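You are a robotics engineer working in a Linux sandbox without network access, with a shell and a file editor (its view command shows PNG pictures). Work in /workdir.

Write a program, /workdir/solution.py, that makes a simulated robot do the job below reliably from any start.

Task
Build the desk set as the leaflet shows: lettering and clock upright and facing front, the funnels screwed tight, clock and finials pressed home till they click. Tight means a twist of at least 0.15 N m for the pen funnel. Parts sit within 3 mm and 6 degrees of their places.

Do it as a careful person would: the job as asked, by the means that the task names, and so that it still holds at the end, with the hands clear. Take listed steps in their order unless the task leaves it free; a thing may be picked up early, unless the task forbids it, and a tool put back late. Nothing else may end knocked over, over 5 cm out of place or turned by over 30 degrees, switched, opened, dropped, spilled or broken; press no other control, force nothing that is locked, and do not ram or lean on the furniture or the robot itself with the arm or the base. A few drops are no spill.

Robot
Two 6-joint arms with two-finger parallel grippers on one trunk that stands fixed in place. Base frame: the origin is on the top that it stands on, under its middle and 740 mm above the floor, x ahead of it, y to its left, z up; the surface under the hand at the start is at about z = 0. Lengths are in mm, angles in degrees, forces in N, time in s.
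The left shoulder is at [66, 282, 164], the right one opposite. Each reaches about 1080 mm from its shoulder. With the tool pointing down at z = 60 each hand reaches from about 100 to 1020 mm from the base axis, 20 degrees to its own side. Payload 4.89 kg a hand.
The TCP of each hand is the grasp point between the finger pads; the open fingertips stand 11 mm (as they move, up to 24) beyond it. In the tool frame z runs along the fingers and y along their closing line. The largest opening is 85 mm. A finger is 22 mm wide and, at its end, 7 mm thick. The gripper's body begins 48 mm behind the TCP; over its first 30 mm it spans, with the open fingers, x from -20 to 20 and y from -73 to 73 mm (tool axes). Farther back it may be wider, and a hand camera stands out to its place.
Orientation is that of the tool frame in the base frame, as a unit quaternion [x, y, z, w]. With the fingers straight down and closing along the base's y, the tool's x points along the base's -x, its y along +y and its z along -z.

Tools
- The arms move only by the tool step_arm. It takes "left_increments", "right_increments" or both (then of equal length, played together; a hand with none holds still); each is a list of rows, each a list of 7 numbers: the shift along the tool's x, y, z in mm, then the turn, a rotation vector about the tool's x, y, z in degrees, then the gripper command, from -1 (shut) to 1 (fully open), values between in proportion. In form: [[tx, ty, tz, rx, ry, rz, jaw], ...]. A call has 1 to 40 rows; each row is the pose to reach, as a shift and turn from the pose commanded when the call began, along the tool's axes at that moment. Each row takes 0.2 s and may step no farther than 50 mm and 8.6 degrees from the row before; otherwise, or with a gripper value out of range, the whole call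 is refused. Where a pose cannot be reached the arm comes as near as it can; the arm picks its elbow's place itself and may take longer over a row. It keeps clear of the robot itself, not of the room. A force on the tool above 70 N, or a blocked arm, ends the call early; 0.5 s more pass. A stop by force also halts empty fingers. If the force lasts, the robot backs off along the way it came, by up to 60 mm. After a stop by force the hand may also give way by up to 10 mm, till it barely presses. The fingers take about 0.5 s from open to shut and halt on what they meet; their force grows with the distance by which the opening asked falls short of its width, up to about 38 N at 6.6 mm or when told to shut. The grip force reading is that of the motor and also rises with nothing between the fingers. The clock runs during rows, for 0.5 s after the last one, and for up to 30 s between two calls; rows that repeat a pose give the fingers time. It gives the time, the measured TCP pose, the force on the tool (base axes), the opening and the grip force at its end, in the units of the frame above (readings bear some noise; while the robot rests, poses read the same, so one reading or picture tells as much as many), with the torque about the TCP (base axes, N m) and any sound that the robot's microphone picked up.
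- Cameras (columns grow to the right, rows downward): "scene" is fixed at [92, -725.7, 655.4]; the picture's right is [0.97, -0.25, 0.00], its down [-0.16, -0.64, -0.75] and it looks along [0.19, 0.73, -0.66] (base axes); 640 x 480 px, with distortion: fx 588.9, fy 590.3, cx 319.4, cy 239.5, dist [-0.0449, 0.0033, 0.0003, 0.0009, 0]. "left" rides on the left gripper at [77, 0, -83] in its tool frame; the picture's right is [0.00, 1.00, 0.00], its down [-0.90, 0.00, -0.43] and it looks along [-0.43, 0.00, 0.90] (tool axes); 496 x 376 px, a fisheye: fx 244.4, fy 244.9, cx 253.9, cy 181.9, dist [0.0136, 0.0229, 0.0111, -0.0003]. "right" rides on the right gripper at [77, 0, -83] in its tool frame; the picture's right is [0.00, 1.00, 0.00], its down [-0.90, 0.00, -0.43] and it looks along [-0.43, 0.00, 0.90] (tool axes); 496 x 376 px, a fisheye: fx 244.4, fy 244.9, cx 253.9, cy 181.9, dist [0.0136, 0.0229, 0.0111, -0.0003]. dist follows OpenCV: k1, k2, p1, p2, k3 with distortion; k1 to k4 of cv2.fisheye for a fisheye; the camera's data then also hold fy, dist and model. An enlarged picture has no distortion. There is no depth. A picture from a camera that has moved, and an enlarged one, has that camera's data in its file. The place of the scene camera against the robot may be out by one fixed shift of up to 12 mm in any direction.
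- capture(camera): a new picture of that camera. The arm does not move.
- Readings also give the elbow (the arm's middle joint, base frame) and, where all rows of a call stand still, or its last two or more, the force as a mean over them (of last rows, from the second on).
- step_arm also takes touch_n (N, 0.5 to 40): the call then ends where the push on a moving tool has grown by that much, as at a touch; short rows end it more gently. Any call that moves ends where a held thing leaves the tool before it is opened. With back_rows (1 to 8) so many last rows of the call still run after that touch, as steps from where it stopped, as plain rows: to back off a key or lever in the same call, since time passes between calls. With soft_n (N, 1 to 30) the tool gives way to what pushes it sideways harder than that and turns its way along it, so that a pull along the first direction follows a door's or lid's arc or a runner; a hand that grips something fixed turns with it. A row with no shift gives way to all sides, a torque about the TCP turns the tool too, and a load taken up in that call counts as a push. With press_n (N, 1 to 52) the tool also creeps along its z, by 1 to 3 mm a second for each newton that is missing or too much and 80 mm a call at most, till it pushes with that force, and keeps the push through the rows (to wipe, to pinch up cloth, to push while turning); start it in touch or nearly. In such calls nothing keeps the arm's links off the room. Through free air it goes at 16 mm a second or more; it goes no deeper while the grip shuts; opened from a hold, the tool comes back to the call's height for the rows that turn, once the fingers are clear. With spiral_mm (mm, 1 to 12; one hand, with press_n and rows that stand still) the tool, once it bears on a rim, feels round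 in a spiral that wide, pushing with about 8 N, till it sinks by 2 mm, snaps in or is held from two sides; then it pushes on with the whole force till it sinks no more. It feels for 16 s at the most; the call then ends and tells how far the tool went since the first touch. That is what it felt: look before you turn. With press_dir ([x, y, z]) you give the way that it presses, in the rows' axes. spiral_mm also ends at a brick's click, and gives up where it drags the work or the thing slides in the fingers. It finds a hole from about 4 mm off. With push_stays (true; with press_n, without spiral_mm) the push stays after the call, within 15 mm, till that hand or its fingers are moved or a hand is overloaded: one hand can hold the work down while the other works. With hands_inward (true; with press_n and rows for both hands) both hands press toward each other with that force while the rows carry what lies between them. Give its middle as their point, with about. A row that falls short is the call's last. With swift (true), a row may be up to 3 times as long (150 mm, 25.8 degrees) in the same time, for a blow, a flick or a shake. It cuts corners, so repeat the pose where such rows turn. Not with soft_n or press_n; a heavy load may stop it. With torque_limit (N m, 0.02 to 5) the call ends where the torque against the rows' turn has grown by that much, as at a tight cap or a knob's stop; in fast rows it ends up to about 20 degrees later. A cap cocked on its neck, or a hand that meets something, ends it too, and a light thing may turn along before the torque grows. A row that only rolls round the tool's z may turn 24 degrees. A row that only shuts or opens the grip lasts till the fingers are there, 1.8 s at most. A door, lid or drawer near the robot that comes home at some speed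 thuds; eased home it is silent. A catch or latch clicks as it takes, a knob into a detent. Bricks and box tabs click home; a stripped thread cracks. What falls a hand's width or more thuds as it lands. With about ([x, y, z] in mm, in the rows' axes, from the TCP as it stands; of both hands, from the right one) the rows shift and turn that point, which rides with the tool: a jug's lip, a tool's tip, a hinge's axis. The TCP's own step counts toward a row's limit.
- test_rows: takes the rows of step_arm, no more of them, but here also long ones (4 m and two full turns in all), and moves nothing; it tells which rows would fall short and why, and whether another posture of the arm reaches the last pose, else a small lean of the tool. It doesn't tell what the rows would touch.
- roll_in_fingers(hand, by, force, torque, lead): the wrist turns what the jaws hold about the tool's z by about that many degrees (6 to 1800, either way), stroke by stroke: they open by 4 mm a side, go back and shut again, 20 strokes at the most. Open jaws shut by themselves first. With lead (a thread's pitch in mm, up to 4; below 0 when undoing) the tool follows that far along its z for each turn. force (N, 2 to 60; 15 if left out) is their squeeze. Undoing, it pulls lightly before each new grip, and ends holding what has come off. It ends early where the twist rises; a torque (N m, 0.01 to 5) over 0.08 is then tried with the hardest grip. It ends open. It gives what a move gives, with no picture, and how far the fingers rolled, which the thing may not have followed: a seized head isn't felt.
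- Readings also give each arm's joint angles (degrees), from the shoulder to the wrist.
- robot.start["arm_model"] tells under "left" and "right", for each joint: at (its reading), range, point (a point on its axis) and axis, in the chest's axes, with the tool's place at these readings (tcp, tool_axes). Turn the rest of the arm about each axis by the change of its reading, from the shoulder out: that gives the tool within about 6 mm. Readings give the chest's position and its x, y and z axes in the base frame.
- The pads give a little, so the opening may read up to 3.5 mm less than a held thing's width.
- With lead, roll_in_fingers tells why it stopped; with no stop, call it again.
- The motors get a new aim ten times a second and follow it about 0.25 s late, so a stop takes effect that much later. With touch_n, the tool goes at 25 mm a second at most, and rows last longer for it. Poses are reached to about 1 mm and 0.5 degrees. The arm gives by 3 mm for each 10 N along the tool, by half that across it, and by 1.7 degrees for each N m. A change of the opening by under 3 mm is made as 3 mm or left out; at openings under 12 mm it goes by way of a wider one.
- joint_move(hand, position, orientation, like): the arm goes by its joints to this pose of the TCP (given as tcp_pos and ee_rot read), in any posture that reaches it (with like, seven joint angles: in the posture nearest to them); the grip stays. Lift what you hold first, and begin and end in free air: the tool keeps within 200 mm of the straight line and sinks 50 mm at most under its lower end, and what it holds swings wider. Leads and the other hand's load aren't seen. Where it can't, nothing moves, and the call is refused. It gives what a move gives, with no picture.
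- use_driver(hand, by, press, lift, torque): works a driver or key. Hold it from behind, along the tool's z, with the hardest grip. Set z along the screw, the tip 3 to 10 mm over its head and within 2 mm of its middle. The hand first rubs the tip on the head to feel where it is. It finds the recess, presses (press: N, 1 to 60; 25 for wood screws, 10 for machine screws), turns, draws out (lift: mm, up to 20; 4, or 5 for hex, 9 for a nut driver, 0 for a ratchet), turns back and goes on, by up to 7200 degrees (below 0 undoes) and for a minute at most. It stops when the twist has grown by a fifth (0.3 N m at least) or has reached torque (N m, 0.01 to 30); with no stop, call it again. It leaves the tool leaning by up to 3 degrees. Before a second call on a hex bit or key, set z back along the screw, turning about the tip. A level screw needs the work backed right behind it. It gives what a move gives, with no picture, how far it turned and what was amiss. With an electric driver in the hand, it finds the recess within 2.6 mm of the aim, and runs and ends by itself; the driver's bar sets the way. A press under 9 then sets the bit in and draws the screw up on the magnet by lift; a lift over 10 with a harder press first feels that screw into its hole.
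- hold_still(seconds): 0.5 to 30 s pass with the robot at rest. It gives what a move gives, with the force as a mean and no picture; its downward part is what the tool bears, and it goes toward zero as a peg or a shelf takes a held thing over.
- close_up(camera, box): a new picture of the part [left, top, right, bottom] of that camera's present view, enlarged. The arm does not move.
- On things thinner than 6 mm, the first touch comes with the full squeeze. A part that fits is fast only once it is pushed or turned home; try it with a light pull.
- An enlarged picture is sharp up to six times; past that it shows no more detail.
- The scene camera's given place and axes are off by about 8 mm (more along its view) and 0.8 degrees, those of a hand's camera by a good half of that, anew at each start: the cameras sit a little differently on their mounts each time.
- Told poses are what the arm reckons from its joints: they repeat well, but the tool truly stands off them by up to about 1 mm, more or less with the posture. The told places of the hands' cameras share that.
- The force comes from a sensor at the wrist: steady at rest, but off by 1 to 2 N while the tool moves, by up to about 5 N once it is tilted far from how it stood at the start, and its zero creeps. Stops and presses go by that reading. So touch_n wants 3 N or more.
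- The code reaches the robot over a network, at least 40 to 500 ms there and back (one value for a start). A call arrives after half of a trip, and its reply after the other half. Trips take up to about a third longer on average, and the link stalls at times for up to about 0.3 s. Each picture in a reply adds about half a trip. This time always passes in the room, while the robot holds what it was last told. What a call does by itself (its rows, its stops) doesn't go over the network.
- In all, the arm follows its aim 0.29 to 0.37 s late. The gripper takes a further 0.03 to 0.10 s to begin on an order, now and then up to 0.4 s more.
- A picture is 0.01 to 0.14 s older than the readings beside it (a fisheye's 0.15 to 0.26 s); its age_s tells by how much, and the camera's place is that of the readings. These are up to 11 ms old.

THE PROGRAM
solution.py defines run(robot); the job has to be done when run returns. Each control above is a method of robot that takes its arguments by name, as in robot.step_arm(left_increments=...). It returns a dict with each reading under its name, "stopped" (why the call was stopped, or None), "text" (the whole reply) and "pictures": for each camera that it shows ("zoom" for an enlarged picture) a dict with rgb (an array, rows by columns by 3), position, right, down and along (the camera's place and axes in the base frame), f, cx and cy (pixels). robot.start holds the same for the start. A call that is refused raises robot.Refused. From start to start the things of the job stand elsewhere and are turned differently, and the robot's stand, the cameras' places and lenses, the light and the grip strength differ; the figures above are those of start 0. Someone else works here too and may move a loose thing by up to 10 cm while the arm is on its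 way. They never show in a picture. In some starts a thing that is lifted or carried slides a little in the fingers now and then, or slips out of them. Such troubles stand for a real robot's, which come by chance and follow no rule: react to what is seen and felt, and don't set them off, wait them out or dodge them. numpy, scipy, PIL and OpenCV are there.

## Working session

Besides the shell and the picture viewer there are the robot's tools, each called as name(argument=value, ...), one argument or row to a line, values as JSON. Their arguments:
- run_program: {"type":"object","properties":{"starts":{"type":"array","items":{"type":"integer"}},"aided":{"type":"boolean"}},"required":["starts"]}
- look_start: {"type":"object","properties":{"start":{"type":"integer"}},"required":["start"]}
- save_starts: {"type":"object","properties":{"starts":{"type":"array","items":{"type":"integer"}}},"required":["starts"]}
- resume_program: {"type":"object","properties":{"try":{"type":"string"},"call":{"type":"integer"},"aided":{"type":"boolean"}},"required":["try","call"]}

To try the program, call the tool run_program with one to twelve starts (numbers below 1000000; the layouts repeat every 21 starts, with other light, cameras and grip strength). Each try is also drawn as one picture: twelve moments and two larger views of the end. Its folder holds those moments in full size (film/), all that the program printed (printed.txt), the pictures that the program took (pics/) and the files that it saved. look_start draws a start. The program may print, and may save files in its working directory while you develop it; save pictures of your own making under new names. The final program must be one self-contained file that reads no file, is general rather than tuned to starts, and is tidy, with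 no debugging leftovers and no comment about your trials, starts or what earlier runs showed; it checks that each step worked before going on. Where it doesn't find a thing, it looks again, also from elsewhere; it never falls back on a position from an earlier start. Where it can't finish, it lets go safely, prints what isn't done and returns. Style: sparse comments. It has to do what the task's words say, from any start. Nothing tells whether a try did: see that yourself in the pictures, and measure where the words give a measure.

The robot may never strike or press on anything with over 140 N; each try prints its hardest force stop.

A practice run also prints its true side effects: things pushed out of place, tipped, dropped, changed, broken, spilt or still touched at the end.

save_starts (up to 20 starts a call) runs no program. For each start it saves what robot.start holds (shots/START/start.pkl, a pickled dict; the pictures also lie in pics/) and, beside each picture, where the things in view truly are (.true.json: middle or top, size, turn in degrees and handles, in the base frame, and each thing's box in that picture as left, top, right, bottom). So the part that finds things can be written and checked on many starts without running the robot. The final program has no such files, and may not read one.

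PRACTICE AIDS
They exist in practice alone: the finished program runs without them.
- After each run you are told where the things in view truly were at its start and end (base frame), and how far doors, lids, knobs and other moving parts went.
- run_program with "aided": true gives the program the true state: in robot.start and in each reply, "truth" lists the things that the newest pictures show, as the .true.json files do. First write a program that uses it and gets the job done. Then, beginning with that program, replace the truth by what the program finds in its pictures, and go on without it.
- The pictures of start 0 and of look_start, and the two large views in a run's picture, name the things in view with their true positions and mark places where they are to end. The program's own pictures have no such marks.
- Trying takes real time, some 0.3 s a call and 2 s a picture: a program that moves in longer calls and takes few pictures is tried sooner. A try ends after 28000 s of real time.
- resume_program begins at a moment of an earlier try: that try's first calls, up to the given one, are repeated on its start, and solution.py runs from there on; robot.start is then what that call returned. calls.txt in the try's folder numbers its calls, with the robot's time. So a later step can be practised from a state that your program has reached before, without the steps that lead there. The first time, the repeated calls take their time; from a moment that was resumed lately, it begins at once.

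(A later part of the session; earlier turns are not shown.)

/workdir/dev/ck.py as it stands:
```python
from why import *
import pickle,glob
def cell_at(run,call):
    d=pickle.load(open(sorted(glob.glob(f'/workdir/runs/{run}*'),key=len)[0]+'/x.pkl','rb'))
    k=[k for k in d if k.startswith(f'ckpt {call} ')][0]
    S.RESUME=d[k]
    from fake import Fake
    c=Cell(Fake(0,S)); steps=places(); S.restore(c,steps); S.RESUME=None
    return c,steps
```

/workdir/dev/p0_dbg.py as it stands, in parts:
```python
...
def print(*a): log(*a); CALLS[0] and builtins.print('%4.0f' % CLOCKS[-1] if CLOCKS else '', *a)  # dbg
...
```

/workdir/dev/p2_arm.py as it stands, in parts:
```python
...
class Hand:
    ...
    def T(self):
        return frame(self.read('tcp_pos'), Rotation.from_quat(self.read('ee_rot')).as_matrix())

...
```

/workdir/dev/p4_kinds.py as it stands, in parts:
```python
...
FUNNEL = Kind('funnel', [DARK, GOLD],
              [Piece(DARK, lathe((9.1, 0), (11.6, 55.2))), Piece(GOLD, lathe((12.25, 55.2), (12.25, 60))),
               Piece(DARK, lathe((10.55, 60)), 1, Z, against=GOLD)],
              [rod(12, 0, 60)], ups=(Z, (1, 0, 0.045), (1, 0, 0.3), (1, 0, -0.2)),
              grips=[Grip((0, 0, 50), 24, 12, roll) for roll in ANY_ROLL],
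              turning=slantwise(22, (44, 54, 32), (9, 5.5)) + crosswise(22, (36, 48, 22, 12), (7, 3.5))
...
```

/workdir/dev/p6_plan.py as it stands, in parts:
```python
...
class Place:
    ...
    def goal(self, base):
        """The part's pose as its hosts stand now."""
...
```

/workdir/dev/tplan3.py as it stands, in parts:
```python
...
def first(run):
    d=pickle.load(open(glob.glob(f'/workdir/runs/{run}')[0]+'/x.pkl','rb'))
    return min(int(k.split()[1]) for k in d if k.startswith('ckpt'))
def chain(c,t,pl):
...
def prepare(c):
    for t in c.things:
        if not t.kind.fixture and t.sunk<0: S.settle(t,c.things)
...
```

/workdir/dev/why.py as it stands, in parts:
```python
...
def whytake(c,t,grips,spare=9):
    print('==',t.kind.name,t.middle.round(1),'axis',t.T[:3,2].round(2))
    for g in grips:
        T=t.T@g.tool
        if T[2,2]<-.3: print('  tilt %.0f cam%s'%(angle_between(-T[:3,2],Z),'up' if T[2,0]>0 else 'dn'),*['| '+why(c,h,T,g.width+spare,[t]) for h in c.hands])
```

```bash
cd /workdir && cat > /tmp/t1.py <<'E'
from tplan3 import *
r='039_start12'
c,steps=cell_at(r+'/../'+r,first(r))
prepare(c)
for pl in steps:
    loose=c.loose(pl.kind)
    if pl.kind is FUNNEL and len(loose)==1:
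        t=loose[0]
        print(t.middle,t.T[:3,2])
        print(chain(c,t,pl)); print(t.middle,t.T[:3,2])
        whytake(c,t,FUNNEL.grips+FUNNEL.turning)
        break
    t=max(loose,key=lambda t:t.T[2,2])
    t.T=pl.goal(c.base); t.fitted=True; pl.thing=t
E
./py /tmp/t1.py; grep -n "funnel" runs/039_start12/log.txt | head -30
```

```text
 [ 337.98 -240.92   14.66] [-0.83 -0.55 -0.  ]
 FAIL
 [ 337.98 -240.92   14.66] [-0.83 -0.55 -0.  ]
 == funnel [ 338.  -240.9   14.7] axis [-0.83 -0.55 -0.  ]
   tilt 55 camdn | /otherarm-49.3 palm/board-23.7 | range q1=nan q2=nan q3=nan q4=nan q5=nan q6=nan
   tilt 45 camdn | /otherarm-7.2 fing/board-6.1 | range q1=nan q2=nan q3=nan q4=nan q5=nan q6=nan
   tilt 35 camdn | fing/board-6.1 | range q3=180
   tilt 55 camup | /otherarm-49.3 /fore-15.8 | range q1=nan q2=nan q3=nan q4=nan q5=nan q6=nan
   tilt 45 camup | /otherarm-7.2 fing/board-6.1 | range q1=nan q2=nan q3=nan q4=nan q5=nan q6=nan
   tilt 56 camdn | /otherarm-45.7 palm/board-24.2 | range q1=nan q2=nan q3=nan q4=nan q5=nan q6=nan
   tilt 46 camdn | fing/board-8.1 /otherarm-4.3 | range q1=nan q2=nan q3=nan q4=nan q5=nan q6=nan
   tilt 36 camdn | fing/board-8.1 | range q3=180 q4=-69
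   tilt 56 camup | /otherarm-45.7 /fore-20.6 | range q1=nan q2=nan q3=nan q4=nan q5=nan q6=nan
   tilt 46 camup | fing/board-8.1 /otherarm-4.3 | range q1=nan q2=nan q3=nan q4=nan q5=nan q6=nan
   tilt 56 camdn | /otherarm-43.5 palm/board-24.2 | range q1=nan q2=nan q3=nan q4=nan q5=nan q6=nan
   tilt 46 camdn | fing/board-8.1 /otherarm-2.4 | range q1=nan q2=nan q3=nan q4=nan q5=nan q6=nan
   tilt 36 camdn | fing/board-8.1 | range q3=175
   tilt 56 camup | /otherarm-43.5 /fore-10.8 | range q1=nan q2=nan q3=nan q4=nan q5=nan q6=nan
   tilt 46 camup | fing/board-8.1 /otherarm-2.4 | range q1=nan q2=nan q3=nan q4=nan q5=nan q6=nan
   tilt 55 camdn | /otherarm-48.9 palm/board-20.2 | range q1=nan q2=nan q3=nan q4=nan q5=nan q6=nan
   tilt 45 camdn | /otherarm-5.9 fing/board-2.6 | range q1=nan q2=nan q3=nan q4=nan q5=nan q6=nan
   tilt 35 camdn | fing/board-2.6 | range q3=179
   tilt 55 camup | /otherarm-48.9 /fore-15.8 | range q1=nan q2=nan q3=nan q4=nan q5=nan q6=nan
   tilt 45 camup | /otherarm-5.9 fing/board-2.6 | range q1=nan q2=nan q3=nan q4=nan q5=nan q6=nan
   tilt 56 camdn | /otherarm-45.3 palm/board-20.8 | range q1=nan q2=nan q3=nan q4=nan q5=nan q6=nan
   tilt 46 camdn | fing/board-6.0 /otherarm-3.0 | range q1=nan q2=nan q3=nan q4=nan q5=nan q6=nan
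   tilt 36 camdn | fing/board-6.0 | range q3=180 q4=281
   tilt 56 camup | /otherarm-45.3 /fore-20.7 | range q1=nan q2=nan q3=nan q4=nan q5=nan q6=nan
   tilt 46 camup | fing/board-6.0 /fore-3.6 | range q1=nan q2=nan q3=nan q4=nan q5=nan q6=nan
   tilt 56 camdn | /otherarm-43.0 palm/board-20.8 | range q1=nan q2=nan q3=nan q4=nan q5=nan q6=nan
   tilt 46 camdn | fing/board-6.0 /otherarm-1.1 | range q1=nan q2=nan q3=nan q4=nan q5=nan q6=nan
   tilt 36 camdn | fing/board-6.0 | range q3=174
   tilt 56 camup | /otherarm-43.0 /fore-10.8 | range q1=nan q2=nan q3=nan q4=nan q5=nan q6=nan
   tilt 46 camup | fing/board-6.0 /otherarm-1.1 | range q1=nan q2=nan q3=nan q4=nan q5=nan q6=nan
   tilt 55 camdn | /otherarm-59.2 palm/board-23.7 | range q1=nan q2=nan q3=nan q4=nan q5=nan q6=nan
   tilt 45 camdn | /otherarm-16.5 fing/board-6.2 | range q1=nan q2=nan q3=nan q4=nan q5=nan q6=nan
   tilt 35 camdn | fing/board-6.1 | range q3=180
   tilt 55 camup | /otherarm-59.2 /fore-16.4 | range q1=nan q2=nan q3=nan q4=nan q5=nan q6=nan
   tilt 45 camup | /otherarm-16.5 fing/board-6.2 | range q1=nan q2=nan q3=nan q4=nan q5=nan q6=nan
   tilt 56 camdn | /otherarm-55.2 palm/board-24.2 | range q1=nan q2=nan q3=nan q4=nan q5=nan q6=nan
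   tilt 46 camdn | /otherarm-13.4 fing/board-8.1 | range q1=nan q2=nan q3=nan q4=nan q5=nan q6=nan
   tilt 36 camdn | fing/board-8.1 | range q3=180 q4=273
   tilt 56 camup | /otherarm-55.2 /fore-21.5 | range q1=nan q2=nan q3=nan q4=nan q5=nan q6=nan
   tilt 46 camup | /otherarm-13.4 fing/board-8.1 | range q1=nan q2=nan q3=nan q4=nan q5=nan q6=nan
   tilt 56 camdn | /otherarm-52.8 palm/board-24.2 | range q1=nan q2=nan q3=nan q4=nan q5=nan q6=nan
   tilt 46 camdn | /otherarm-11.4 fing/board-8.1 | range q1=nan q2=nan q3=nan q4=nan q5=nan q6=nan
   tilt 36 camdn | fing/board-8.1 | range q3=174
   tilt 56 camup | /otherarm-52.8 link/trunk-11.5 | range q1=nan q2=nan q3=nan q4=nan q5=nan q6=nan
   tilt 46 camup | /otherarm-11.4 fing/board-8.1 | range q1=nan q2=nan q3=nan q4=nan q5=nan q6=nan
   tilt 55 camdn | /otherarm-58.8 palm/board-20.2 | range q1=nan q2=nan q3=nan q4=nan q5=nan q6=nan
   tilt 45 camdn | /otherarm-15.1 fing/board-2.7 | range q1=nan q2=nan q3=nan q4=nan q5=nan q6=nan
   tilt 35 camdn | fing/board-2.6 | range q3=179
   tilt 55 camup | /otherarm-58.8 /fore-16.4 | range q1=nan q2=nan q3=nan q4=nan q5=nan q6=nan
   tilt 45 camup | /otherarm-15.1 fing/board-2.7 | range q1=nan q2=nan q3=nan q4=nan q5=nan q6=nan
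   tilt 56 camdn | /otherarm-54.8 palm/board-20.8 | range q1=nan q2=nan q3=nan q4=nan q5=nan q6=nan
   tilt 46 camdn | /otherarm-12.0 fing/board-6.0 | range q1=nan q2=nan q3=nan q4=nan q5=nan q6=nan
   tilt 36 camdn | fing/board-6.0 | range q3=180
   tilt 56 camup | /otherarm-54.8 /fore-21.5 | range q1=nan q2=nan q3=nan q4=nan q5=nan q6=nan
   tilt 46 camup | /otherarm-12.0 fing/board-6.0 | range q1=nan q2=nan q3=nan q4=nan q5=nan q6=nan
   tilt 56 camdn | /otherarm-52.2 palm/board-20.8 | range q1=nan q2=nan q3=nan q4=nan q5=nan q6=nan
   tilt 46 camdn | /otherarm-10.0 fing/board-6.0 | range q1=nan q2=nan q3=nan q4=nan q5=nan q6=nan
   tilt 36 camdn | fing/board-6.0 | range q3=174
   tilt 56 camup | /otherarm-52.2 link/trunk-11.3 | range q1=nan q2=nan q3=nan q4=nan q5=nan q6=nan
   tilt 46 camup | /otherarm-10.0 fing/board-6.0 | range q1=nan q2=nan q3=nan q4=nan q5=nan q6=nan
   tilt 55 camdn | /otherarm-37.3 palm/board-23.6 | range q1=nan q2=nan q3=nan q4=nan q5=nan q6=nan
   tilt 45 camdn | fing/board-6.1 | range q1=nan q2=nan q3=nan q4=nan q5=nan q6=nan
   tilt 35 camdn | fing/board-6.1 | range q3=176
   tilt 55 camup | /otherarm-37.3 /fore-15.0 | range q1=nan q2=nan q3=nan q4=nan q5=nan q6=nan
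   tilt 45 camup | fing/board-6.1 | range q1=nan q2=nan q3=nan q4=nan q5=nan q6=nan
   tilt 56 camdn | /otherarm-34.2 palm/board-24.2 | range q1=nan q2=nan q3=nan q4=nan q5=nan q6=nan
   tilt 46 camdn | fing/board-4.3 palm/board-0.6 | range q2=-160 q3=180
   tilt 36 camdn | fing/board-3.4 | range q3=175
   tilt 56 camup | /otherarm-34.2 /fore-19.5 | range q1=nan q2=nan q3=nan q4=nan q5=nan q6=nan
   tilt 46 camup | fing/board-4.3 /fore-2.5 | range q2=-160 q3=180
   tilt 56 camdn | /otherarm-32.2 palm/board-24.2 | range q1=nan q2=nan q3=nan q4=nan q5=nan q6=nan
   tilt 46 camdn | fing/board-8.1 palm/board-0.6 | range q3=178
   tilt 36 camdn | fing/board-8.1 | range q3=174
   tilt 56 camup | /otherarm-32.2 /fore-10.2 | range q1=nan q2=nan q3=nan q4=nan q5=nan q6=nan
   tilt 46 camup | fing/board-8.1 | range q3=178
   tilt 55 camdn | /otherarm-37.0 palm/board-20.1 | range q1=nan q2=nan q3=nan q4=nan q5=nan q6=nan
   tilt 45 camdn | fing/board-2.6 | range q1=nan q2=nan q3=nan q4=nan q5=nan q6=nan
   tilt 35 camdn | fing/board-2.6 | range q3=176
   tilt 55 camup | /otherarm-37.0 /fore-15.0 | range q1=nan q2=nan q3=nan q4=nan q5=nan q6=nan
   tilt 45 camup | fing/board-2.6 | range q1=nan q2=nan q3=nan q4=nan q5=nan q6=nan
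   tilt 56 camdn | /otherarm-33.8 palm/board-20.7 | range q1=nan q2=nan q3=nan q4=nan q5=nan q6=nan
   tilt 46 camdn | fing/board-2.7 | range q2=-158 q3=180
   tilt 36 camdn | fing/board-2.5 | range q3=175
   tilt 56 camup | /otherarm-33.8 /fore-19.5 | range q1=nan q2=nan q3=nan q4=nan q5=nan q6=nan
   tilt 46 camup | fing/board-2.7 /fore-2.5 | range q2=-158 q3=180
   tilt 56 camdn | /otherarm-31.8 palm/board-20.7 | range q1=nan q2=nan q3=nan q4=nan q5=nan q6=nan
   tilt 46 camdn | fing/board-6.0 | range q3=177
   tilt 36 camdn | fing/board-6.0 | range q3=174
   tilt 56 camup | /otherarm-31.8 /fore-10.2 | range q1=nan q2=nan q3=nan q4=nan q5=nan q6=nan
   tilt 46 camup | fing/board-6.0 | range q3=177
   tilt 0 camdn | fing/board-4.2 | fing/board-4.2
   tilt 20 camdn | fing/board-6.6 | range q3=164
   tilt 20 camup | fing/board-6.6 | fing/board-6.6
   tilt 40 camup | fing/board-8.2 | fing/board-8.2
   tilt 0 camup | fing/board-4.2 | fing/board-4.2
   tilt 20 camup | fing/board-6.6 | range q3=164
   tilt 20 camdn | fing/board-6.6 | fing/board-6.6
   tilt 40 camdn | fing/board-8.2 | fing/board-8.2
   tilt 10 camdn | fing/board-7.4 | fing/board-7.4
   tilt 22 camdn | fing/board-8.5 | range q3=164
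   tilt 22 camup | fing/board-5.4 | fing/board-5.4
   tilt 41 camup | fing/board-6.6 fing/table-0.8 | fing/board-6.6 fing/table-0.8
   tilt 10 camup | fing/board-7.4 | fing/board-7.4
   tilt 22 camup | fing/board-8.5 | range q3=164
   tilt 22 camdn | fing/board-5.4 | fing/board-5.4
   tilt 41 camdn | fing/board-6.6 fing/table-0.8 | range q6=177
   tilt 10 camdn | fing/board-7.4 | fing/board-7.4
   tilt 22 camdn | fing/board-9.7 | range q3=163
   tilt 22 camup | fing/board-9.7 | fing/board-9.7
   tilt 41 camup | fing/board-8.5 link/leafle-1.9 | fing/board-8.5 fing/table-0.8
   tilt 10 camup | fing/board-7.4 | fing/board-7.4
   tilt 22 camup | fing/board-9.7 | range q3=163
   tilt 22 camdn | fing/board-9.7 | fing/board-9.7
   tilt 41 camdn | fing/board-8.5 link/leafle-1.9 | fing/board-8.5 fing/table-0.8
   tilt 0 camdn | fing/board-0.7 | fing/board-0.7
   tilt 20 camdn | fing/board-4.1 | range q3=164
   tilt 20 camup | fing/board-4.1 | fing/board-4.1
   tilt 40 camup | fing/board-6.9 | fing/board-6.9
   tilt 0 camup | fing/board-0.7 | fing/board-0.7
   tilt 20 camup | fing/board-4.1 | range q3=164
   tilt 20 camdn | fing/board-4.1 | fing/board-4.1
   tilt 40 camdn | fing/board-6.9 | fing/board-6.9
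   tilt 10 camdn | fing/board-4.1 | fing/board-4.1
   tilt 22 camdn | fing/board-6.8 | range q3=164
   tilt 22 camup | fing/board-4.0 | fing/board-4.0
   tilt 41 camup | fing/board-4.1 | fing/board-4.1
   tilt 10 camup | fing/board-4.1 | fing/board-4.1
   tilt 22 camup | fing/board-6.8 | range q3=164
   tilt 22 camdn | fing/board-4.0 | fing/board-4.0
   tilt 41 camdn | fing/board-4.1 | range q6=177
   tilt 10 camdn | fing/board-4.1 | fing/board-4.1
   tilt 22 camdn | fing/board-6.8 | range q3=163
   tilt 22 camup | fing/board-6.8 | fing/board-6.8
   tilt 41 camup | fing/board-8.8 link/leafle-2.0 | fing/board-8.8
   tilt 10 camup | fing/board-4.1 | fing/board-4.1
   tilt 22 camup | fing/board-6.8 | range q3=163
   tilt 22 camdn | fing/board-6.8 | fing/board-6.8
   tilt 41 camdn | fing/board-8.8 link/leafle-2.0 | fing/board-8.8
   tilt 0 camdn | fing/board-4.2 | fing/board-4.2
   tilt 20 camdn | fing/board-6.6 | range q3=166
   tilt 20 camup | fing/board-6.6 | fing/board-6.6
   tilt 40 camup | fing/board-8.3 | fing/board-8.3
   tilt 0 camup | fing/board-4.2 | fing/board-4.2
   tilt 20 camup | fing/board-6.6 | range q3=166
   tilt 20 camdn | fing/board-6.6 | fing/board-6.6
   tilt 40 camdn | fing/board-8.3 | fing/board-8.3
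   tilt 10 camdn | fing/board-7.4 | fing/board-7.4
   tilt 22 camdn | fing/board-9.8 | range q3=166
   tilt 22 camup | fing/board-8.5 | fing/board-8.5
   tilt 41 camup | fing/board-8.5 fing/table-0.8 | fing/board-8.5 fing/table-0.8
   tilt 10 camup | fing/board-7.4 | fing/board-7.4
   tilt 22 camup | fing/board-9.8 | range q3=166
   tilt 22 camdn | fing/board-8.5 | fing/board-8.5
   tilt 41 camdn | fing/board-8.5 fing/table-0.8 | range q6=177
   tilt 10 camdn | fing/board-7.4 | fing/board-7.4
   tilt 22 camdn | fing/board-9.8 | range q3=164
   tilt 22 camup | fing/board-9.7 | fing/board-9.7
   tilt 41 camup | fing/board-8.5 fing/table-0.8 | fing/board-8.5 fing/table-0.8
   tilt 10 camup | fing/board-7.4 | fing/board-7.4
   tilt 22 camup | fing/board-9.8 | range q3=164
   tilt 22 camdn | fing/board-9.7 | fing/board-9.7
   tilt 41 camdn | fing/board-8.5 fing/table-0.8 | fing/board-8.5 fing/table-0.8
   tilt 0 camdn | fing/board-0.7 | fing/board-0.7
   tilt 20 camdn | fing/board-4.1 | range q3=166
   tilt 20 camup | fing/board-4.1 | fing/board-4.1
   tilt 40 camup | fing/board-6.9 | fing/board-6.9
   tilt 0 camup | fing/board-0.7 | fing/board-0.7
   tilt 20 camup | fing/board-4.1 | range q3=166
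   tilt 20 camdn | fing/board-4.1 | fing/board-4.1
   tilt 40 camdn | fing/board-6.9 | fing/board-6.9
   tilt 10 camdn | fing/board-4.1 | fing/board-4.1
   tilt 22 camdn | fing/board-6.8 | range q3=166
   tilt 22 camup | fing/board-6.5 | fing/board-6.5
   tilt 41 camup | fing/board-8.3 | fing/board-8.3
   tilt 10 camup | fing/board-4.1 | fing/board-4.1
   tilt 22 camup | fing/board-6.8 | range q3=166
   tilt 22 camdn | fing/board-6.5 | fing/board-6.5
   tilt 41 camdn | fing/board-8.3 | range q6=177
   tilt 10 camdn | fing/board-4.1 | fing/board-4.1
   tilt 22 camdn | fing/board-6.8 | range q3=164
   tilt 22 camup | fing/board-6.8 | fing/board-6.8
   tilt 41 camup | fing/board-8.8 | fing/board-8.8
   tilt 10 camup | fing/board-4.1 | fing/board-4.1
   tilt 22 camup | fing/board-6.8 | range q3=164
   tilt 22 camdn | fing/board-6.8 | fing/board-6.8
   tilt 41 camdn | fing/board-8.8 | fing/board-8.8
   tilt 0 camdn | fing/board-4.1 | fing/board-4.1
   tilt 20 camdn | fing/board-6.6 | range q3=162
   tilt 20 camup | fing/board-6.5 | fing/board-6.5
   tilt 40 camup | fing/board-8.2 | fing/board-8.2
   tilt 0 camup | fing/board-4.1 | fing/board-4.1
   tilt 20 camup | fing/board-6.6 | range q3=162
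   tilt 20 camdn | fing/board-6.5 | fing/board-6.5
   tilt 40 camdn | fing/board-8.2 palm/leafle-2.8 | fing/board-8.2 palm/leafle-2.8
   tilt 10 camdn | fing/board-2.9 | fing/board-2.9
   tilt 22 camdn | fing/board-4.4 | range q3=162
   tilt 22 camup | fing/board-3.3 | fing/board-3.3
   tilt 41 camup | fing/board-6.1 fing/table-0.8 | fing/board-6.1 fing/table-0.8
   tilt 10 camup | fing/board-2.9 | fing/board-2.9
   tilt 22 camup | fing/board-4.4 | range q3=162
   tilt 22 camdn | fing/board-3.3 | fing/board-3.3
   tilt 41 camdn | fing/board-6.1 fing/table-0.8 | range q6=177
   tilt 10 camdn | fing/board-7.4 | fing/board-7.4
   tilt 22 camdn | fing/board-9.7 | /upper-18.8 fing/board-9.7
   tilt 22 camup | fing/board-7.6 | fing/board-7.6
   tilt 41 camup | link/leafle-9.8 fing/board-8.6 | fing/board-8.6 fing/table-0.8
   tilt 10 camup | fing/board-7.4 | fing/board-7.4
   tilt 22 camup | fing/board-9.7 | /upper-18.8 fing/board-9.7
   tilt 22 camdn | fing/board-7.6 | fing/board-7.6
   tilt 41 camdn | link/leafle-9.8 fing/board-8.6 | fing/board-8.6 palm/leafle-5.5
   tilt 0 camdn | fing/board-0.6 | fing/board-0.6
   tilt 20 camdn | fing/board-4.1 | range q3=162
   tilt 20 camup | fing/board-3.2 | fing/board-3.2
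   tilt 40 camup | fing/board-5.6 | fing/board-5.6
   tilt 0 camup | fing/board-0.6 | fing/board-0.6
   tilt 20 camup | fing/board-4.1 | range q3=162
   tilt 20 camdn | fing/board-3.2 | fing/board-3.2
   tilt 40 camdn | fing/board-5.6 palm/leafle-3.3 | fing/board-5.6 palm/leafle-3.3
   tilt 10 camdn | fing/board-2.4 | fing/board-2.4
   tilt 22 camdn | fing/board-2.1 | range q3=162
   tilt 22 camup | fing/board-1.2 | fing/board-1.2
   tilt 41 camup | fing/board-3.9 | fing/board-3.9
   tilt 10 camup | fing/board-2.4 | fing/board-2.4
   tilt 22 camup | fing/board-2.1 | range q3=162
   tilt 22 camdn | fing/board-1.2 | fing/board-1.2
   tilt 41 camdn | fing/board-3.9 palm/leafle-0.9 | range q6=177
   tilt 10 camdn | fing/board-4.1 | fing/board-4.1
   tilt 22 camdn | fing/board-6.8 | /upper-17.8 fing/board-6.8
   tilt 22 camup | fing/board-6.3 | fing/board-6.3
   tilt 41 camup | link/leafle-10.0 fing/board-7.5 | fing/board-7.5
   tilt 10 camup | fing/board-4.1 | fing/board-4.1
   tilt 22 camup | fing/board-6.8 | /upper-17.8 fing/board-6.8
   tilt 22 camdn | fing/board-6.3 | fing/board-6.3
   tilt 41 camdn | link/leafle-10.0 fing/board-7.5 | fing/board-7.5 palm/leafle-6.1
   tilt 0 camdn | fing/board-4.1 | fing/board-4.1
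   tilt 20 camdn | fing/board-6.6 | /upper-15.4 fing/board-6.6
   tilt 20 camup | fing/board-4.0 | fing/board-4.0
   tilt 40 camup | link/leafle-4.4 fing/board-3.5 | fing/board-3.5
   tilt 0 camup | fing/board-4.1 | fing/board-4.1
   tilt 20 camup | fing/board-6.6 | /upper-15.4 fing/board-6.6
   tilt 20 camdn | fing/board-4.0 | fing/board-4.0
   tilt 40 camdn | palm/leafle-10.7 link/leafle-4.4 | palm/leafle-10.7 fing/board-3.5
   tilt 10 camdn | fing/board-1.3 | fing/board-1.3
   tilt 22 camdn | fing/board-4.4 | /upper-13.7 fing/board-4.4
   tilt 22 camup | fing/board-0.6 | fing/board-0.6
   tilt 41 camup | fing/table-0.8 fing/board-0.1 | fing/table-0.8 fing/board-0.1
   tilt 10 camup | fing/board-1.3 | fing/board-1.3
   tilt 22 camup | fing/board-4.4 | /upper-13.7 fing/board-4.4
   tilt 22 camdn | fing/board-0.6 | fing/board-0.6
   tilt 41 camdn | palm/leafle-8.5 fing/table-0.8 | range q6=177
   tilt 10 camdn | fing/board-7.4 | fing/board-7.4
   tilt 22 camdn | fing/board-9.3 | /upper-9.7 fing/board-9.3
   tilt 22 camup | fing/board-4.9 | fing/board-4.9
   tilt 41 camup | link/leafle-15.5 fing/board-5.5 | fing/board-5.5 fing/table-0.8
   tilt 10 camup | fing/board-7.4 | fing/board-7.4
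   tilt 22 camup | fing/board-9.3 | /upper-9.7 fing/board-9.3
   tilt 22 camdn | fing/board-4.9 | fing/board-4.9
   tilt 41 camdn | link/leafle-15.5 palm/leafle-13.3 | palm/leafle-13.3 fing/board-5.5
   tilt 0 camdn | fing/board-0.6 | fing/board-0.6
   tilt 20 camdn | fing/board-4.1 | /upper-15.2 fing/board-4.1
   tilt 20 camup | fing/board-0.6 | fing/board-0.6
   tilt 40 camup | link/leafle-4.3 fing/board-0.7 | fing/board-0.7
   tilt 0 camup | fing/board-0.6 | fing/board-0.6
   tilt 20 camup | fing/board-4.1 | /upper-15.2 fing/board-4.1
   tilt 20 camdn | fing/board-0.6 | fing/board-0.6
   tilt 40 camdn | palm/leafle-11.1 link/leafle-4.3 | palm/leafle-11.1 fing/board-0.7
   tilt 10 camdn | ok | ok
   tilt 22 camdn | fing/board-1.2 | /upper-13.7 fing/board-1.2
   tilt 22 camup | ok | ok
   tilt 41 camup | ok | ok
   tilt 10 camup | ok | ok
   tilt 22 camup | fing/board-1.2 | /upper-13.7 fing/board-1.2
   tilt 22 camdn | ok | ok
   tilt 41 camdn | palm/leafle-8.8 | range q6=177
   tilt 10 camdn | fing/board-4.1 | fing/board-4.1
   tilt 22 camdn | fing/board-6.8 | /upper-9.0 fing/board-6.8
   tilt 22 camup | fing/board-3.5 | fing/board-3.5
   tilt 41 camup | link/leafle-15.7 fing/board-3.4 | fing/board-3.4
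   tilt 10 camup | fing/board-4.1 | fing/board-4.1
   tilt 22 camup | fing/board-6.8 | /upper-9.0 fing/board-6.8
   tilt 22 camdn | fing/board-3.5 | fing/board-3.5
   tilt 41 camdn | link/leafle-15.7 palm/leafle-14.0 | palm/leafle-14.0 fing/board-3.4
   tilt 0 camdn | range q6=180 | fing/board-2.9
   tilt 20 camup | range q6=180 | fing/board-2.9
   tilt 20 camdn | range q6=180 | fing/board-2.9
   tilt 35 camup | range q6=180 | palm/funnel-23.8 fing/board-3.2
   tilt 35 camdn | range q6=180 | fing/board-3.2
   tilt 50 camup | range q6=180 | palm/funnel-37.1 link/funnel-15.9
   tilt 50 camdn | range q3=0 q6=180 | fing/board-3.6 palm/table-1.3
   tilt 0 camdn | fing/board-2.9 | fing/board-2.9
   tilt 20 camup | fing/board-2.9 | fing/board-2.9
   tilt 20 camdn | palm/funnel-28.8 fing/board-2.9 | palm/funnel-28.8 fing/board-2.9
   tilt 35 camup | fing/board-3.2 | fing/board-3.2
   tilt 35 camdn | palm/funnel-23.1 fing/board-3.2 | palm/funnel-23.1 fing/board-3.2
   tilt 50 camup | range q3=0 | fing/board-3.6
   tilt 50 camdn | palm/funnel-37.1 palm/base-24.0 | palm/funnel-37.1 palm/base-24.0
   tilt 0 camdn | range q6=180 | ok
   tilt 20 camup | range q6=180 | ok
   tilt 20 camdn | range q6=180 | ok
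   tilt 35 camup | range q6=180 | palm/funnel-19.3
   tilt 35 camdn | range q6=180 | ok
   tilt 50 camup | range q6=180 | palm/funnel-33.2 link/funnel-11.4
   tilt 50 camdn | range q3=0 q6=180 | ok
   tilt 0 camdn | ok | ok
   tilt 20 camup | ok | ok
   tilt 20 camdn | palm/funnel-24.3 | palm/funnel-24.3
   tilt 35 camup | ok | ok
   tilt 35 camdn | palm/funnel-23.1 | palm/funnel-23.1
   tilt 50 camup | range q3=0 | ok
   tilt 50 camdn | palm/funnel-32.6 palm/base-19.5 | palm/funnel-32.6 palm/base-19.5
   tilt 70 camdn | /otherarm-86.6 palm/table-59.8 | range q1=nan q2=nan q3=nan q4=nan q5=nan q6=nan
   tilt 55 camdn | /otherarm-55.1 palm/board-32.7 | range q1=nan q2=nan q3=nan q4=nan q5=nan q6=nan
   tilt 71 camdn | /otherarm-80.2 palm/table-58.0 | range q1=nan q2=nan q3=nan q4=nan q5=nan q6=nan
   tilt 57 camdn | /otherarm-39.7 palm/board-33.3 | range q1=nan q2=nan q3=nan q4=nan q5=nan q6=nan
   tilt 64 camdn | palm/board-33.0 link/trunk-21.0 | range q1=nan q2=nan q3=nan q4=nan q5=nan q6=nan
   tilt 71 camup | /otherarm-76.4 palm/board-31.3 | range q1=nan q2=nan q3=nan q4=nan q5=nan q6=nan
   tilt 70 camup | /otherarm-86.6 /fore-39.5 | range q1=nan q2=nan q3=nan q4=nan q5=nan q6=nan
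   tilt 71 camup | /otherarm-80.2 /fore-49.2 | range q1=nan q2=nan q3=nan q4=nan q5=nan q6=nan
   tilt 64 camdn | palm/board-33.0 link/neighb-26.5 | range q1=nan q2=nan q3=nan q4=nan q5=nan q6=nan
   tilt 71 camdn | /otherarm-76.4 palm/table-58.0 | range q1=nan q2=nan q3=nan q4=nan q5=nan q6=nan
   tilt 57 camdn | /otherarm-35.9 palm/board-33.3 | range q1=nan q2=nan q3=nan q4=nan q5=nan q6=nan
3:  98 found [('base', 291, -61, 20), ('rack', 172, 181, 18), ('sign', 172, 181, 41), ('pillar', 109, 230, 51), ('pillar', 93, 177, 51), ('pen', 251, 183, 81), ('pen', 237, 131, 81), ('board', 263, -283, 6), ("neighbour's work", 272, -520, 18), ("neighbour's work", 276, 648, 18), ('leaflet', 478, -90, 42), ('clock case', 87, -158, 10), ('rosette', 132, -290, 4), ('finial', 186, -296, 19), ('finial', 195, -257, 24), ('rosette', 258, -237, 16), ('clock', 371, -395, 9), ('funnel', 335, -313, 41), ('funnel', 338, -241, 15)] missing []
205: 701 found [('base', 291, -61, 20), ('rack', 172, 181, 18), ('pen', 252, 182, 81), ('pen', 237, 131, 81), ('board', 265, -282, 6), ("neighbour's work", 268, -524, 18), ("neighbour's work", 276, 648, 18), ('leaflet', 478, -90, 42), ('finial', 113, -219, 13), ('rosette', 132, -290, 4), ('rosette', 258, -238, 16), ('funnel', 335, -313, 42), ('funnel', 338, -241, 15)] missing []
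269: 913 ckpt 466 funnel
270: 926   examined funnel left [0.94] [ 0.94 -0.96  0.59]
272: 926 funnel left cost 8 tilt 0 to place
276: 948 ckpt 480 held funnel
289:1059   verify funnel [-0.09  0.79  0.65 -0.71 -0.09 -0.07] share 0.78 cover 0.39
290:1059 ckpt 493 funnel
291:1074   examined funnel right [0.4, 0.71, 0.73, 0.72] [-2.45  5.34  9.25]
293:1092   examined funnel left [0.77, 0.76, 0.77, 0.43] [-0.05 -0.97 -0.7 ]
295:1092 funnel left cost 42 tilt 55 to [ 468. -290.    0.]
299:1113 ckpt 512 held funnel
303:1120 ckpt 514 funnel
304:1120 ckpt 514 held funnel
309:1129 Trying again: the funnel slid in the fingers.
311:1131 ckpt 519 funnel
316:1142 Trying again: the funnel had to be put down.
347:1183   verify funnel [-0.26 -0.18 -1.36 -0.7  -0.66 -0.2 ] share 0.73 cover 0.5
348:1183 found [('base', 291, -62, 19), ('rack', 172, 181, 18), ('pen', 252, 183, 81), ('pen', 237, 131, 81), ('board', 264, -282, 6), ("neighbour's work", 268, -520, 18), ("neighbour's work", 276, 648, 18), ('leaflet', 478, -90, 42), ('funnel', 136, -110, 12)] missing []
349:1183 ckpt 560 funnel
358:1228   examined funnel left [0.84, 0.84, 0.84, 0.83] [-0.02 -0.76 -0.25]
360:1228 funnel left cost 76 tilt 90 to [152.96 -88.74   9.76]
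370:1250 ckpt 578 held funnel
379:1263 ckpt 585 funnel
382:1268   examined funnel left [0.83, 0.83, 0.81, 0.83] [ 0.73 -0.5  -0.22]
384:1268 funnel left cost 34 tilt 45 to [ 130. -108.    0.]
394:1284 ckpt 597 held funnel
403:1301 ckpt 604 funnel
407:1308   examined funnel left [0.89] [ 1.15 -0.36 -0.51]
409:1308 funnel left cost 6 tilt 0 to place
```

run_program(
  starts=[15,9,7,18],
)

```text
start 15: the program ran to its end; ended at 1091 s after 491 calls; force stops 0; side effects: none; picture: runs/042_start15/film.png
truly, at the start (base frame, mm): marble base middle [160.0, 33.0, 20.0], turned 112.0 degrees; brass rosette middle [356.0, -277.0, 5.0], turned 33.0 degrees; desk pen middle [344.0, 262.0, 81.0], turned -97.0 degrees; slotted pillar middle [188.0, 266.0, 51.0], turned -90.0 degrees; brass rosette middle [51.0, -158.0, 5.0], turned 80.0 degrees; desk pen middle [340.0, 209.0, 81.0], turned -90.0 degrees; slotted pillar middle [188.0, 210.0, 51.0], turned 180.0 degrees; engraved sign middle [263.0, 237.0, 41.0], turned -90.0 degrees; clock case middle [348.0, 9.0, 11.0], turned -91.0 degrees; pen funnel middle [340.0, -152.0, 42.0], turned -90.0 degrees; ball finial middle [200.0, -151.0, 25.0], turned -90.0 degrees; pen funnel middle [359.0, -191.0, 23.0], turned 148.0 degrees; ball finial middle [200.0, -207.0, 25.0], turned -90.0 degrees; clock insert middle [256.0, 357.0, 9.0], turned 22.0 degrees; pen barrel middle [349.0, -419.0, 49.0], turned -90.0 degrees; pen refill middle [349.0, -472.0, 55.0], turned -90.0 degrees
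truly, at the end (base frame, mm): marble base middle [159.0, 32.0, 20.0], turned 112.0 degrees; brass rosette middle [176.0, -55.0, 26.0], turned 27.0 degrees; desk pen middle [109.0, 105.0, 122.0], turned -154.0 degrees; slotted pillar middle [173.0, 88.0, 39.0], turned -68.0 degrees; brass rosette middle [108.0, 107.0, 27.0], turned 89.0 degrees; desk pen middle [175.0, -57.0, 122.0], turned -143.0 degrees; slotted pillar middle [208.0, 3.0, 39.0], turned 113.0 degrees; engraved sign middle [191.0, 45.0, 43.0], turned 112.0 degrees; clock case middle [135.0, 23.0, 56.0], turned 112.0 degrees; pen funnel middle [176.0, -56.0, 61.0], turned -97.0 degrees; ball finial middle [208.0, 3.0, 75.0], turned -77.0 degrees; pen funnel middle [109.0, 107.0, 61.0], turned 131.0 degrees; ball finial middle [173.0, 88.0, 75.0], turned -80.0 degrees; clock insert middle [146.0, 27.0, 72.0], turned 112.0 degrees; pen barrel middle [269.0, -419.0, 49.0], turned -90.0 degrees; pen barrel middle [309.0, -419.0, 49.0], turned -90.0 degrees
1091 The desk set is built.

start 9: the program ran to its end; ended at 1138 s after 495 calls; force stops 0; side effects: none; picture: runs/042_start9/film.png
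truly, at the start (base frame, mm): marble base middle [293.0, 10.0, 20.0], turned -86.0 degrees; brass rosette middle [406.0, -114.0, 5.0], turned -29.0 degrees; desk pen middle [340.0, 287.0, 81.0], turned -76.0 degrees; slotted pillar middle [194.0, 252.0, 51.0], turned -76.0 degrees; brass rosette middle [128.0, -51.0, 5.0], turned 174.0 degrees; desk pen middle [355.0, 235.0, 81.0], turned -76.0 degrees; slotted pillar middle [208.0, 198.0, 51.0], turned -166.0 degrees; engraved sign middle [274.0, 243.0, 41.0], turned -76.0 degrees; clock case middle [154.0, 40.0, 11.0], turned 15.0 degrees; pen funnel middle [346.0, -196.0, 42.0], turned -103.0 degrees; ball finial middle [210.0, -164.0, 25.0], turned -103.0 degrees; pen funnel middle [318.0, -260.0, 23.0], turned -59.0 degrees; ball finial middle [197.0, -219.0, 25.0], turned -103.0 degrees; clock insert middle [420.0, -29.0, 9.0], turned 105.0 degrees; desk set leaflet middle [595.0, 43.0, 133.0], turned -83.0 degrees; pen barrel middle [399.0, -419.0, 49.0], turned -90.0 degrees
truly, at the end (base frame, mm): marble base middle [292.0, 10.0, 20.0], turned -87.0 degrees; brass rosette middle [315.0, -76.0, 27.0], turned -13.0 degrees; desk pen middle [316.0, -78.0, 122.0], turned -131.0 degrees; slotted pillar middle [261.0, -38.0, 39.0], turned 93.0 degrees; brass rosette middle [304.0, 99.0, 27.0], turned 144.0 degrees; desk pen middle [305.0, 99.0, 122.0], turned -101.0 degrees; slotted pillar middle [255.0, 54.0, 39.0], turned -87.0 degrees; engraved sign middle [258.0, 8.0, 43.0], turned -87.0 degrees; clock case middle [318.0, 11.0, 56.0], turned -86.0 degrees; pen funnel middle [304.0, 99.0, 61.0], turned -93.0 degrees; ball finial middle [255.0, 54.0, 75.0], turned -78.0 degrees; pen funnel middle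 [315.0, -77.0, 61.0], turned -178.0 degrees; ball finial middle [261.0, -38.0, 75.0], turned -108.0 degrees; clock insert middle [306.0, 10.0, 72.0], turned -86.0 degrees; pen barrel middle [279.0, -419.0, 49.0], turned -90.0 degrees; pen barrel middle [319.0, -419.0, 49.0], turned -90.0 degrees
 522 Trying again: the finial did not come with the fingers.
1138 The desk set is built.

start 7: the program ran to its end; ended at 1295 s after 498 calls; force stops 0; side effects: none; picture: runs/042_start7/film.png
truly, at the start (base frame, mm): marble base middle [227.0, -90.0, 20.0], turned -90.0 degrees; brass rosette middle [115.0, -100.0, 5.0], turned 110.0 degrees; desk pen middle [255.0, 218.0, 81.0], turned -68.0 degrees; slotted pillar middle [115.0, 164.0, 51.0], turned -68.0 degrees; brass rosette middle [153.0, -367.0, 5.0], turned -88.0 degrees; desk pen middle [277.0, 168.0, 81.0], turned -68.0 degrees; slotted pillar middle [136.0, 112.0, 51.0], turned -158.0 degrees; engraved sign middle [195.0, 166.0, 41.0], turned -68.0 degrees; clock case middle [385.0, -118.0, 11.0], turned 26.0 degrees; pen funnel middle [370.0, -282.0, 42.0], turned -87.0 degrees; ball finial middle [231.0, -291.0, 25.0], turned -87.0 degrees; pen funnel middle [374.0, -338.0, 42.0], turned -87.0 degrees; ball finial middle [226.0, -363.0, 19.0], turned -172.0 degrees; clock insert middle [370.0, 26.0, 9.0], turned 120.0 degrees; pen barrel middle [349.0, -519.0, 49.0], turned -90.0 degrees; pen refill middle [350.0, -572.0, 55.0], turned -90.0 degrees
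truly, at the end (base frame, mm): marble base middle [227.0, -90.0, 20.0], turned -90.0 degrees; brass rosette middle [245.0, -2.0, 27.0], turned 123.0 degrees; desk pen middle [247.0, -177.0, 122.0], turned -106.0 degrees; slotted pillar middle [193.0, -137.0, 39.0], turned 90.0 degrees; brass rosette middle [245.0, -178.0, 27.0], turned 113.0 degrees; desk pen middle [244.0, -4.0, 122.0], turned -90.0 degrees; slotted pillar middle [193.0, -44.0, 39.0], turned -90.0 degrees; engraved sign middle [193.0, -90.0, 43.0], turned -90.0 degrees; clock case middle [253.0, -91.0, 56.0], turned -89.0 degrees; pen funnel middle [245.0, -2.0, 61.0], turned -73.0 degrees; ball finial middle [193.0, -44.0, 75.0], turned -82.0 degrees; pen funnel middle [245.0, -178.0, 61.0], turned -113.0 degrees; ball finial middle [193.0, -137.0, 75.0], turned 23.0 degrees; clock insert middle [242.0, -91.0, 72.0], turned -89.0 degrees; pen barrel middle [269.0, -519.0, 49.0], turned -90.0 degrees; pen barrel middle [309.0, -519.0, 49.0], turned -90.0 degrees
 863 Trying again: the funnel slid in the fingers.
1295 The desk set is built.

start 18: the program ran to its end; ended at 1179 s after 490 calls; force stops 0; side effects: none; picture: runs/042_start18/film.png
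truly, at the start (base frame, mm): marble base middle [183.0, -174.0, 20.0], turned 9.0 degrees; brass rosette middle [135.0, -290.0, 5.0], turned -134.0 degrees; desk pen middle [431.0, 106.0, 81.0], turned -103.0 degrees; slotted pillar middle [285.0, 141.0, 51.0], turned -103.0 degrees; brass rosette middle [377.0, -470.0, 5.0], turned 142.0 degrees; desk pen middle [421.0, 53.0, 81.0], turned -103.0 degrees; slotted pillar middle [273.0, 87.0, 51.0], turned 167.0 degrees; engraved sign middle [352.0, 97.0, 41.0], turned -103.0 degrees; clock case middle [404.0, -63.0, 11.0], turned -164.0 degrees; pen funnel middle [384.0, -307.0, 42.0], turned -90.0 degrees; ball finial middle [244.0, -307.0, 25.0], turned -90.0 degrees; pen funnel middle [384.0, -363.0, 42.0], turned -90.0 degrees; ball finial middle [244.0, -363.0, 25.0], turned -90.0 degrees; clock insert middle [250.0, -38.0, 9.0], turned 32.0 degrees; desk set leaflet middle [594.0, -50.0, 133.0], turned -93.0 degrees; desk set rack middle [352.0, 97.0, 18.0], turned -103.0 degrees
truly, at the end (base frame, mm): marble base middle [183.0, -173.0, 20.0], turned 8.0 degrees; brass rosette middle [94.0, -167.0, 27.0], turned -139.0 degrees; desk pen middle [269.0, -143.0, 122.0], turned -128.0 degrees; slotted pillar middle [234.0, -200.0, 39.0], turned -172.0 degrees; brass rosette middle [268.0, -142.0, 27.0], turned -96.0 degrees; desk pen middle [95.0, -167.0, 122.0], turned -142.0 degrees; slotted pillar middle [143.0, -213.0, 39.0], turned 8.0 degrees; engraved sign middle [189.0, -206.0, 43.0], turned 8.0 degrees; clock case middle [180.0, -147.0, 56.0], turned 8.0 degrees; pen funnel middle [94.0, -168.0, 61.0], turned -140.0 degrees; ball finial middle [143.0, -213.0, 75.0], turned -104.0 degrees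; pen funnel middle [268.0, -142.0, 61.0], turned -123.0 degrees; ball finial middle [234.0, -200.0, 75.0], turned -87.0 degrees; clock insert middle [181.0, -159.0, 72.0], turned 8.0 degrees; trim board middle [314.0, -335.0, 11.0], turned -90.0 degrees; pen barrel middle [279.0, -569.0, 49.0], turned -90.0 degrees
 289 Trying again: the clock does not go in.
1179 The desk set is built.
```

```bash
cd /workdir; sed -n 295,480p dev/p7_work.py
```

```text
    cell.travel(hand, moved(goal, STANDOFF * Z), None, [goal])
    view = snap(hand, np.vstack([extent(thing, 8, hand.T @ hand.held.pose), extent(thing, 0, pose)]))
    check_load(hand, view)
    keep(view, f'{thing.kind.name} lay', [thing])  # dbg
    goal = pose @ inv(hand.held.pose)
    hand.move(moved(goal, 8 * Z), step=10)
    feel(hand, moved(goal, -0.6 * Z), 4.0)
    let_go(hand, move.grip.width + RELEASE)
    thing.laid.append(move.rest)
    thing.T = thing.T @ inv(move.lean)
    thing.T = moved(thing.T, Z * (move.rest[2, 3] - thing.T[2, 3]))


def make_room(cell):
    """Where the arms would be in each other's way at the clock, drags the base a little; returns whether it did."""
    busy = any(hand.held for hand in cell.hands) or any(t.seat is cell.base and t.sunk > 0 for t in cell.things)
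    hand, tools = (None, None) if busy or roomy(cell, cell.base.T, 33) else next(drags(cell), (None, None))
    if hand is None:
        return False
    cell.travel(hand, moved(tools[0], 40 * Z), SOCKET_WIDTH, tools[[0, -1]])
    known = cell.base.T
    refit_base(cell, [snap(hand, extent(cell.base, 0))])
    tools = cell.base.T @ inv(known) @ tools
    hand.move(moved(tools[0], 10 * Z), step=10)
    if feel(hand, tools[0]) < 2:
        why = hand.play([*tools[1:], tools[-2]], touch_n=30)
        log('  dragged', why, hand.read('force'), hand.read('wrist_torque'))  # dbg
    cell.base.T = hand.T @ inv(tools[0]) @ cell.base.T
    hand.move(moved(hand.T, 40 * Z), step=8)
    return True


def refit_base(cell, views):
    """Corrects the base's pose by the last of the views; the earlier ones move with it."""
    scope = 1 if len(views) == 1 else 0.4
    T, share = fit(cell.base, views[-1:], (2 * scope, 2 * scope, 0.4, 0.05, 0.05, 0.7 * scope), cell.things, (5,) + FINE)
    log('  base', untwist(inv(cell.base.T) @ T), 'share %.2f' % share)  # dbg
    T = upright(T[:3, 3], yaw_of(T))
    for view in views[:-1]:
        view.tool = T @ inv(cell.base.T) @ view.tool
    move_base(cell, T)
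    return share


def refit_seat(cell, place, views):
    """Corrects the pose of the base and of the parts that the next one goes into."""
    shares = [refit_base(cell, views)]
    for host in place.hosts:
        host.thing.T = cell.base.T @ host.pose
        host.thing.T, share = fit(host.thing, views, (0.3, 0.3, 0.2, 1, 1, 1), cell.things, FINE)
        log('  host', untwist(inv(cell.base.T @ host.pose) @ host.thing.T), 'share %.2f' % share)  # dbg
        shares.append(share)
    if max(shares[1:] or shares) < 0.35:
        raise Lost(f'the seat of the {place.kind.name} is not where it was')


def bring(cell, move, thing, place):
    """Carries the part to just before its place and measures both; returns the tool pose that seats it, and the way in."""
    hand, way = move.hand, cell.base.T[:3, :3] @ place.way

    def seated():
        return place.goal(cell.base) @ move.spin @ inv(hand.held.pose)

    mouth = place.goal(cell.base)[:3, 3] - place.depth * way
    area = mouth + cuboid(*np.outer((-1, 1), (thing.kind.radius * 0.6 + 14,) * 2 + (12,)))
    area = np.vstack([area] + [extent(host.thing, 3) for host in place.hosts])
    bottom = apply(hand.held.pose, thing.kind.points)[:, 2].max()
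    vantage(cell, hand, mouth, seated(), 5, bottom + 35)
    views = [snap(hand, area)]
    if thing.kind is CLOCK:
        check_load(hand, snap(hand, extent(thing, 8, hand.T @ hand.held.pose)))
    keep(views[-1], f'{thing.kind.name} seat', cell.things)  # dbg
    refit_seat(cell, place, views)
    cell.travel(hand, moved(seated(), -way * place.standoff), None, [seated()])
    views.append(snap(hand, np.vstack([area, extent(thing, 5, hand.T @ hand.held.pose)])))
    check_load(hand, views[-1])
    refit_seat(cell, place, views)
    keep(views[-1], f'{thing.kind.name} near', cell.things)  # dbg
    if not hand.reaches(moved(seated(), 2 * way)):
        raise Trouble(f'the {hand.name} arm can\'t fit the {thing.kind.name} that way')
    return seated(), way, views


def short_of(hand, goal, way):
    return (goal[:3, 3] - hand.T[:3, 3]) @ way


def approach(hand, place, goal, way):
    """Brings the part to 2 mm before its mouth; returns the push that the sensor reads there in free air."""
    for gap in (6, 2):
        why = hand.move(moved(goal, -way * (place.depth + gap)), step=8)
        log('  above', untwist(inv(moved(goal, -way * (place.depth + gap))) @ hand.T))  # dbg
        if why:
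            raise Trouble(f'the hand was stopped before the seat: {why}')
    return -hand.read('force') @ way


def push(hand, way, newtons, rows=8, **options):
    return hand.play([hand.T] * rows, press_n=float(max(newtons, 1)), press_dir=(way @ hand.T[:3, :3]).tolist(), **options)


def slide_in(hand, place, goal, way, catch=0.0):
    """Lets the part slide under a light push that gives way sideways, till it is so near its seat or stuck."""
    tare, before, searched = approach(hand, place, goal, way), np.inf, False
    while (left := short_of(hand, goal, way)) > catch + 1.5:
        if left < before - 1:
            why = push(hand, way, tare + 9, int(7 + left / 3), soft_n=1)
        elif left > max(place.depth - 2.5, catch + 2) and not searched:
            why, searched = push(hand, way, tare + 9, spiral_mm=3), True
        else:
            break
        before = left
        log('  slid', why, searched, 'short %.2f' % short_of(hand, goal, way), untwist(inv(goal) @ hand.T), 'F', hand.read('force'), hand.sounds)  # dbg
    if left > catch + max(3, 0.4 * place.depth):
        raise Trouble(f'the {place.kind.name} does not go in')
    return tare


def together(cell, shifts):
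    """Shifts both hands at once, slowly; returns whether both got there."""
    n, rows = int(max(map(np.linalg.norm, shifts.values())) / 0.6) + 1, {}
    for hand, v in shifts.items():
        rows.update(hand.rows([moved(hand.T, v * min(k / n, 1)) for k in range(1, n + 3)], hand.asked))
    reply = cell.robot.step_arm(**rows)
    return not any([hand.note(reply) for hand in shifts])


def press_clock(cell, hand, place, goal, way):
    """The other hand backs the case while this one presses the clock till it clicks."""
    helper, known = cell.other(hand), len(hand.refused)

    def backs(pose):
        try:
            return cell.drive(helper, moved(pose, 3 * way + 30 * Z), 0) and not helper.move(moved(pose, 3 * way), step=6, touch_n=5) \
                and helper.reaches(moved(pose, -3 * way)) and hand.reaches(moved(goal, 5 * way))
        except Trouble:
            return False

    prop = next((pose for _, pose in props(cell, hand, place.hosts[0].thing, [goal])[0][:12] if backs(pose)), None)
    del hand.refused[known:]
    try:
        if prop is None:
            raise Trouble('the other hand does not get behind the clock case')
        tare = approach(hand, place, goal, way)
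        hand.play(line(hand.T, moved(goal, -0.5 * way), 1.0), soft_n=1, touch_n=8)
        log('  entered', 'short %.2f' % short_of(hand, goal, way), -hand.read('force') @ way - tare)  # dbg
        if short_of(hand, goal, way) > 3.5:
            raise Trouble('the clock does not go in')
        helper.move(moved(prop, -3 * way), step=0.8, touch_n=4)
        strokes = 0
        while CLICK not in hand.sounds and strokes < 12 and -hand.read('force') @ way < tare + 36:
            strokes += 1
            if not together(cell, {hand: 1.5 * way, helper: -1.2 * way}) or short_of(hand, goal, way) > 5:
                break
            log('  squeeze', 'short %.2f' % short_of(hand, goal, way), -hand.read('force') @ way - tare, helper.read('force') @ way, hand.sounds)  # dbg
        while (pushes := np.array([-hand.read('force') @ way - tare, helper.read('force') @ way])).min() > 4.5 and strokes:
            strokes -= 1
            together(cell, {hand: -0.3 * pushes.min() * way, helper: 0.3 * pushes.min() * way})
            log('  eased', 'short %.2f' % short_of(hand, goal, way), -hand.read('force') @ way - tare, helper.read('force') @ way)  # dbg
    finally:
        helper.play([moved(helper.T, 4 * way), moved(helper.T, 5 * way + 15 * Z), moved(helper.T, 5 * way + 45 * Z)])
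    if CLICK not in hand.sounds:
        raise Trouble('the clock did not click')


def press_finial(hand, place, goal, way):
    tare = slide_in(hand, place, goal, way, 1.5)
    for newtons in (20, 30):
        if CLICK not in hand.sounds:
            why = push(hand, way, tare + newtons)
            log('  press', newtons, why, untwist(inv(goal) @ hand.T), hand.read('force'), hand.sounds)  # dbg
    if CLICK not in hand.sounds:
        raise Trouble('the finial did not click')


def screw_funnel(hand, place, goal, way):
    slide_in(hand, place, goal, way, 5)
    grasp = hand.width

    def roll(by, **options):
        why = hand.note(hand.robot.roll_in_fingers(hand=hand.name, by=by, force=30, lead=np.sign(by) * PITCH, **options))
        log('  roll', why, untwist(inv(goal) @ hand.T), hand.width)  # dbg
        return why or ''

    why = next(filter(None, (roll(1800, torque=TIGHT) for _ in range(4))), '')
    if 'twist' not in why or short_of(hand, goal, way) > 3:
```

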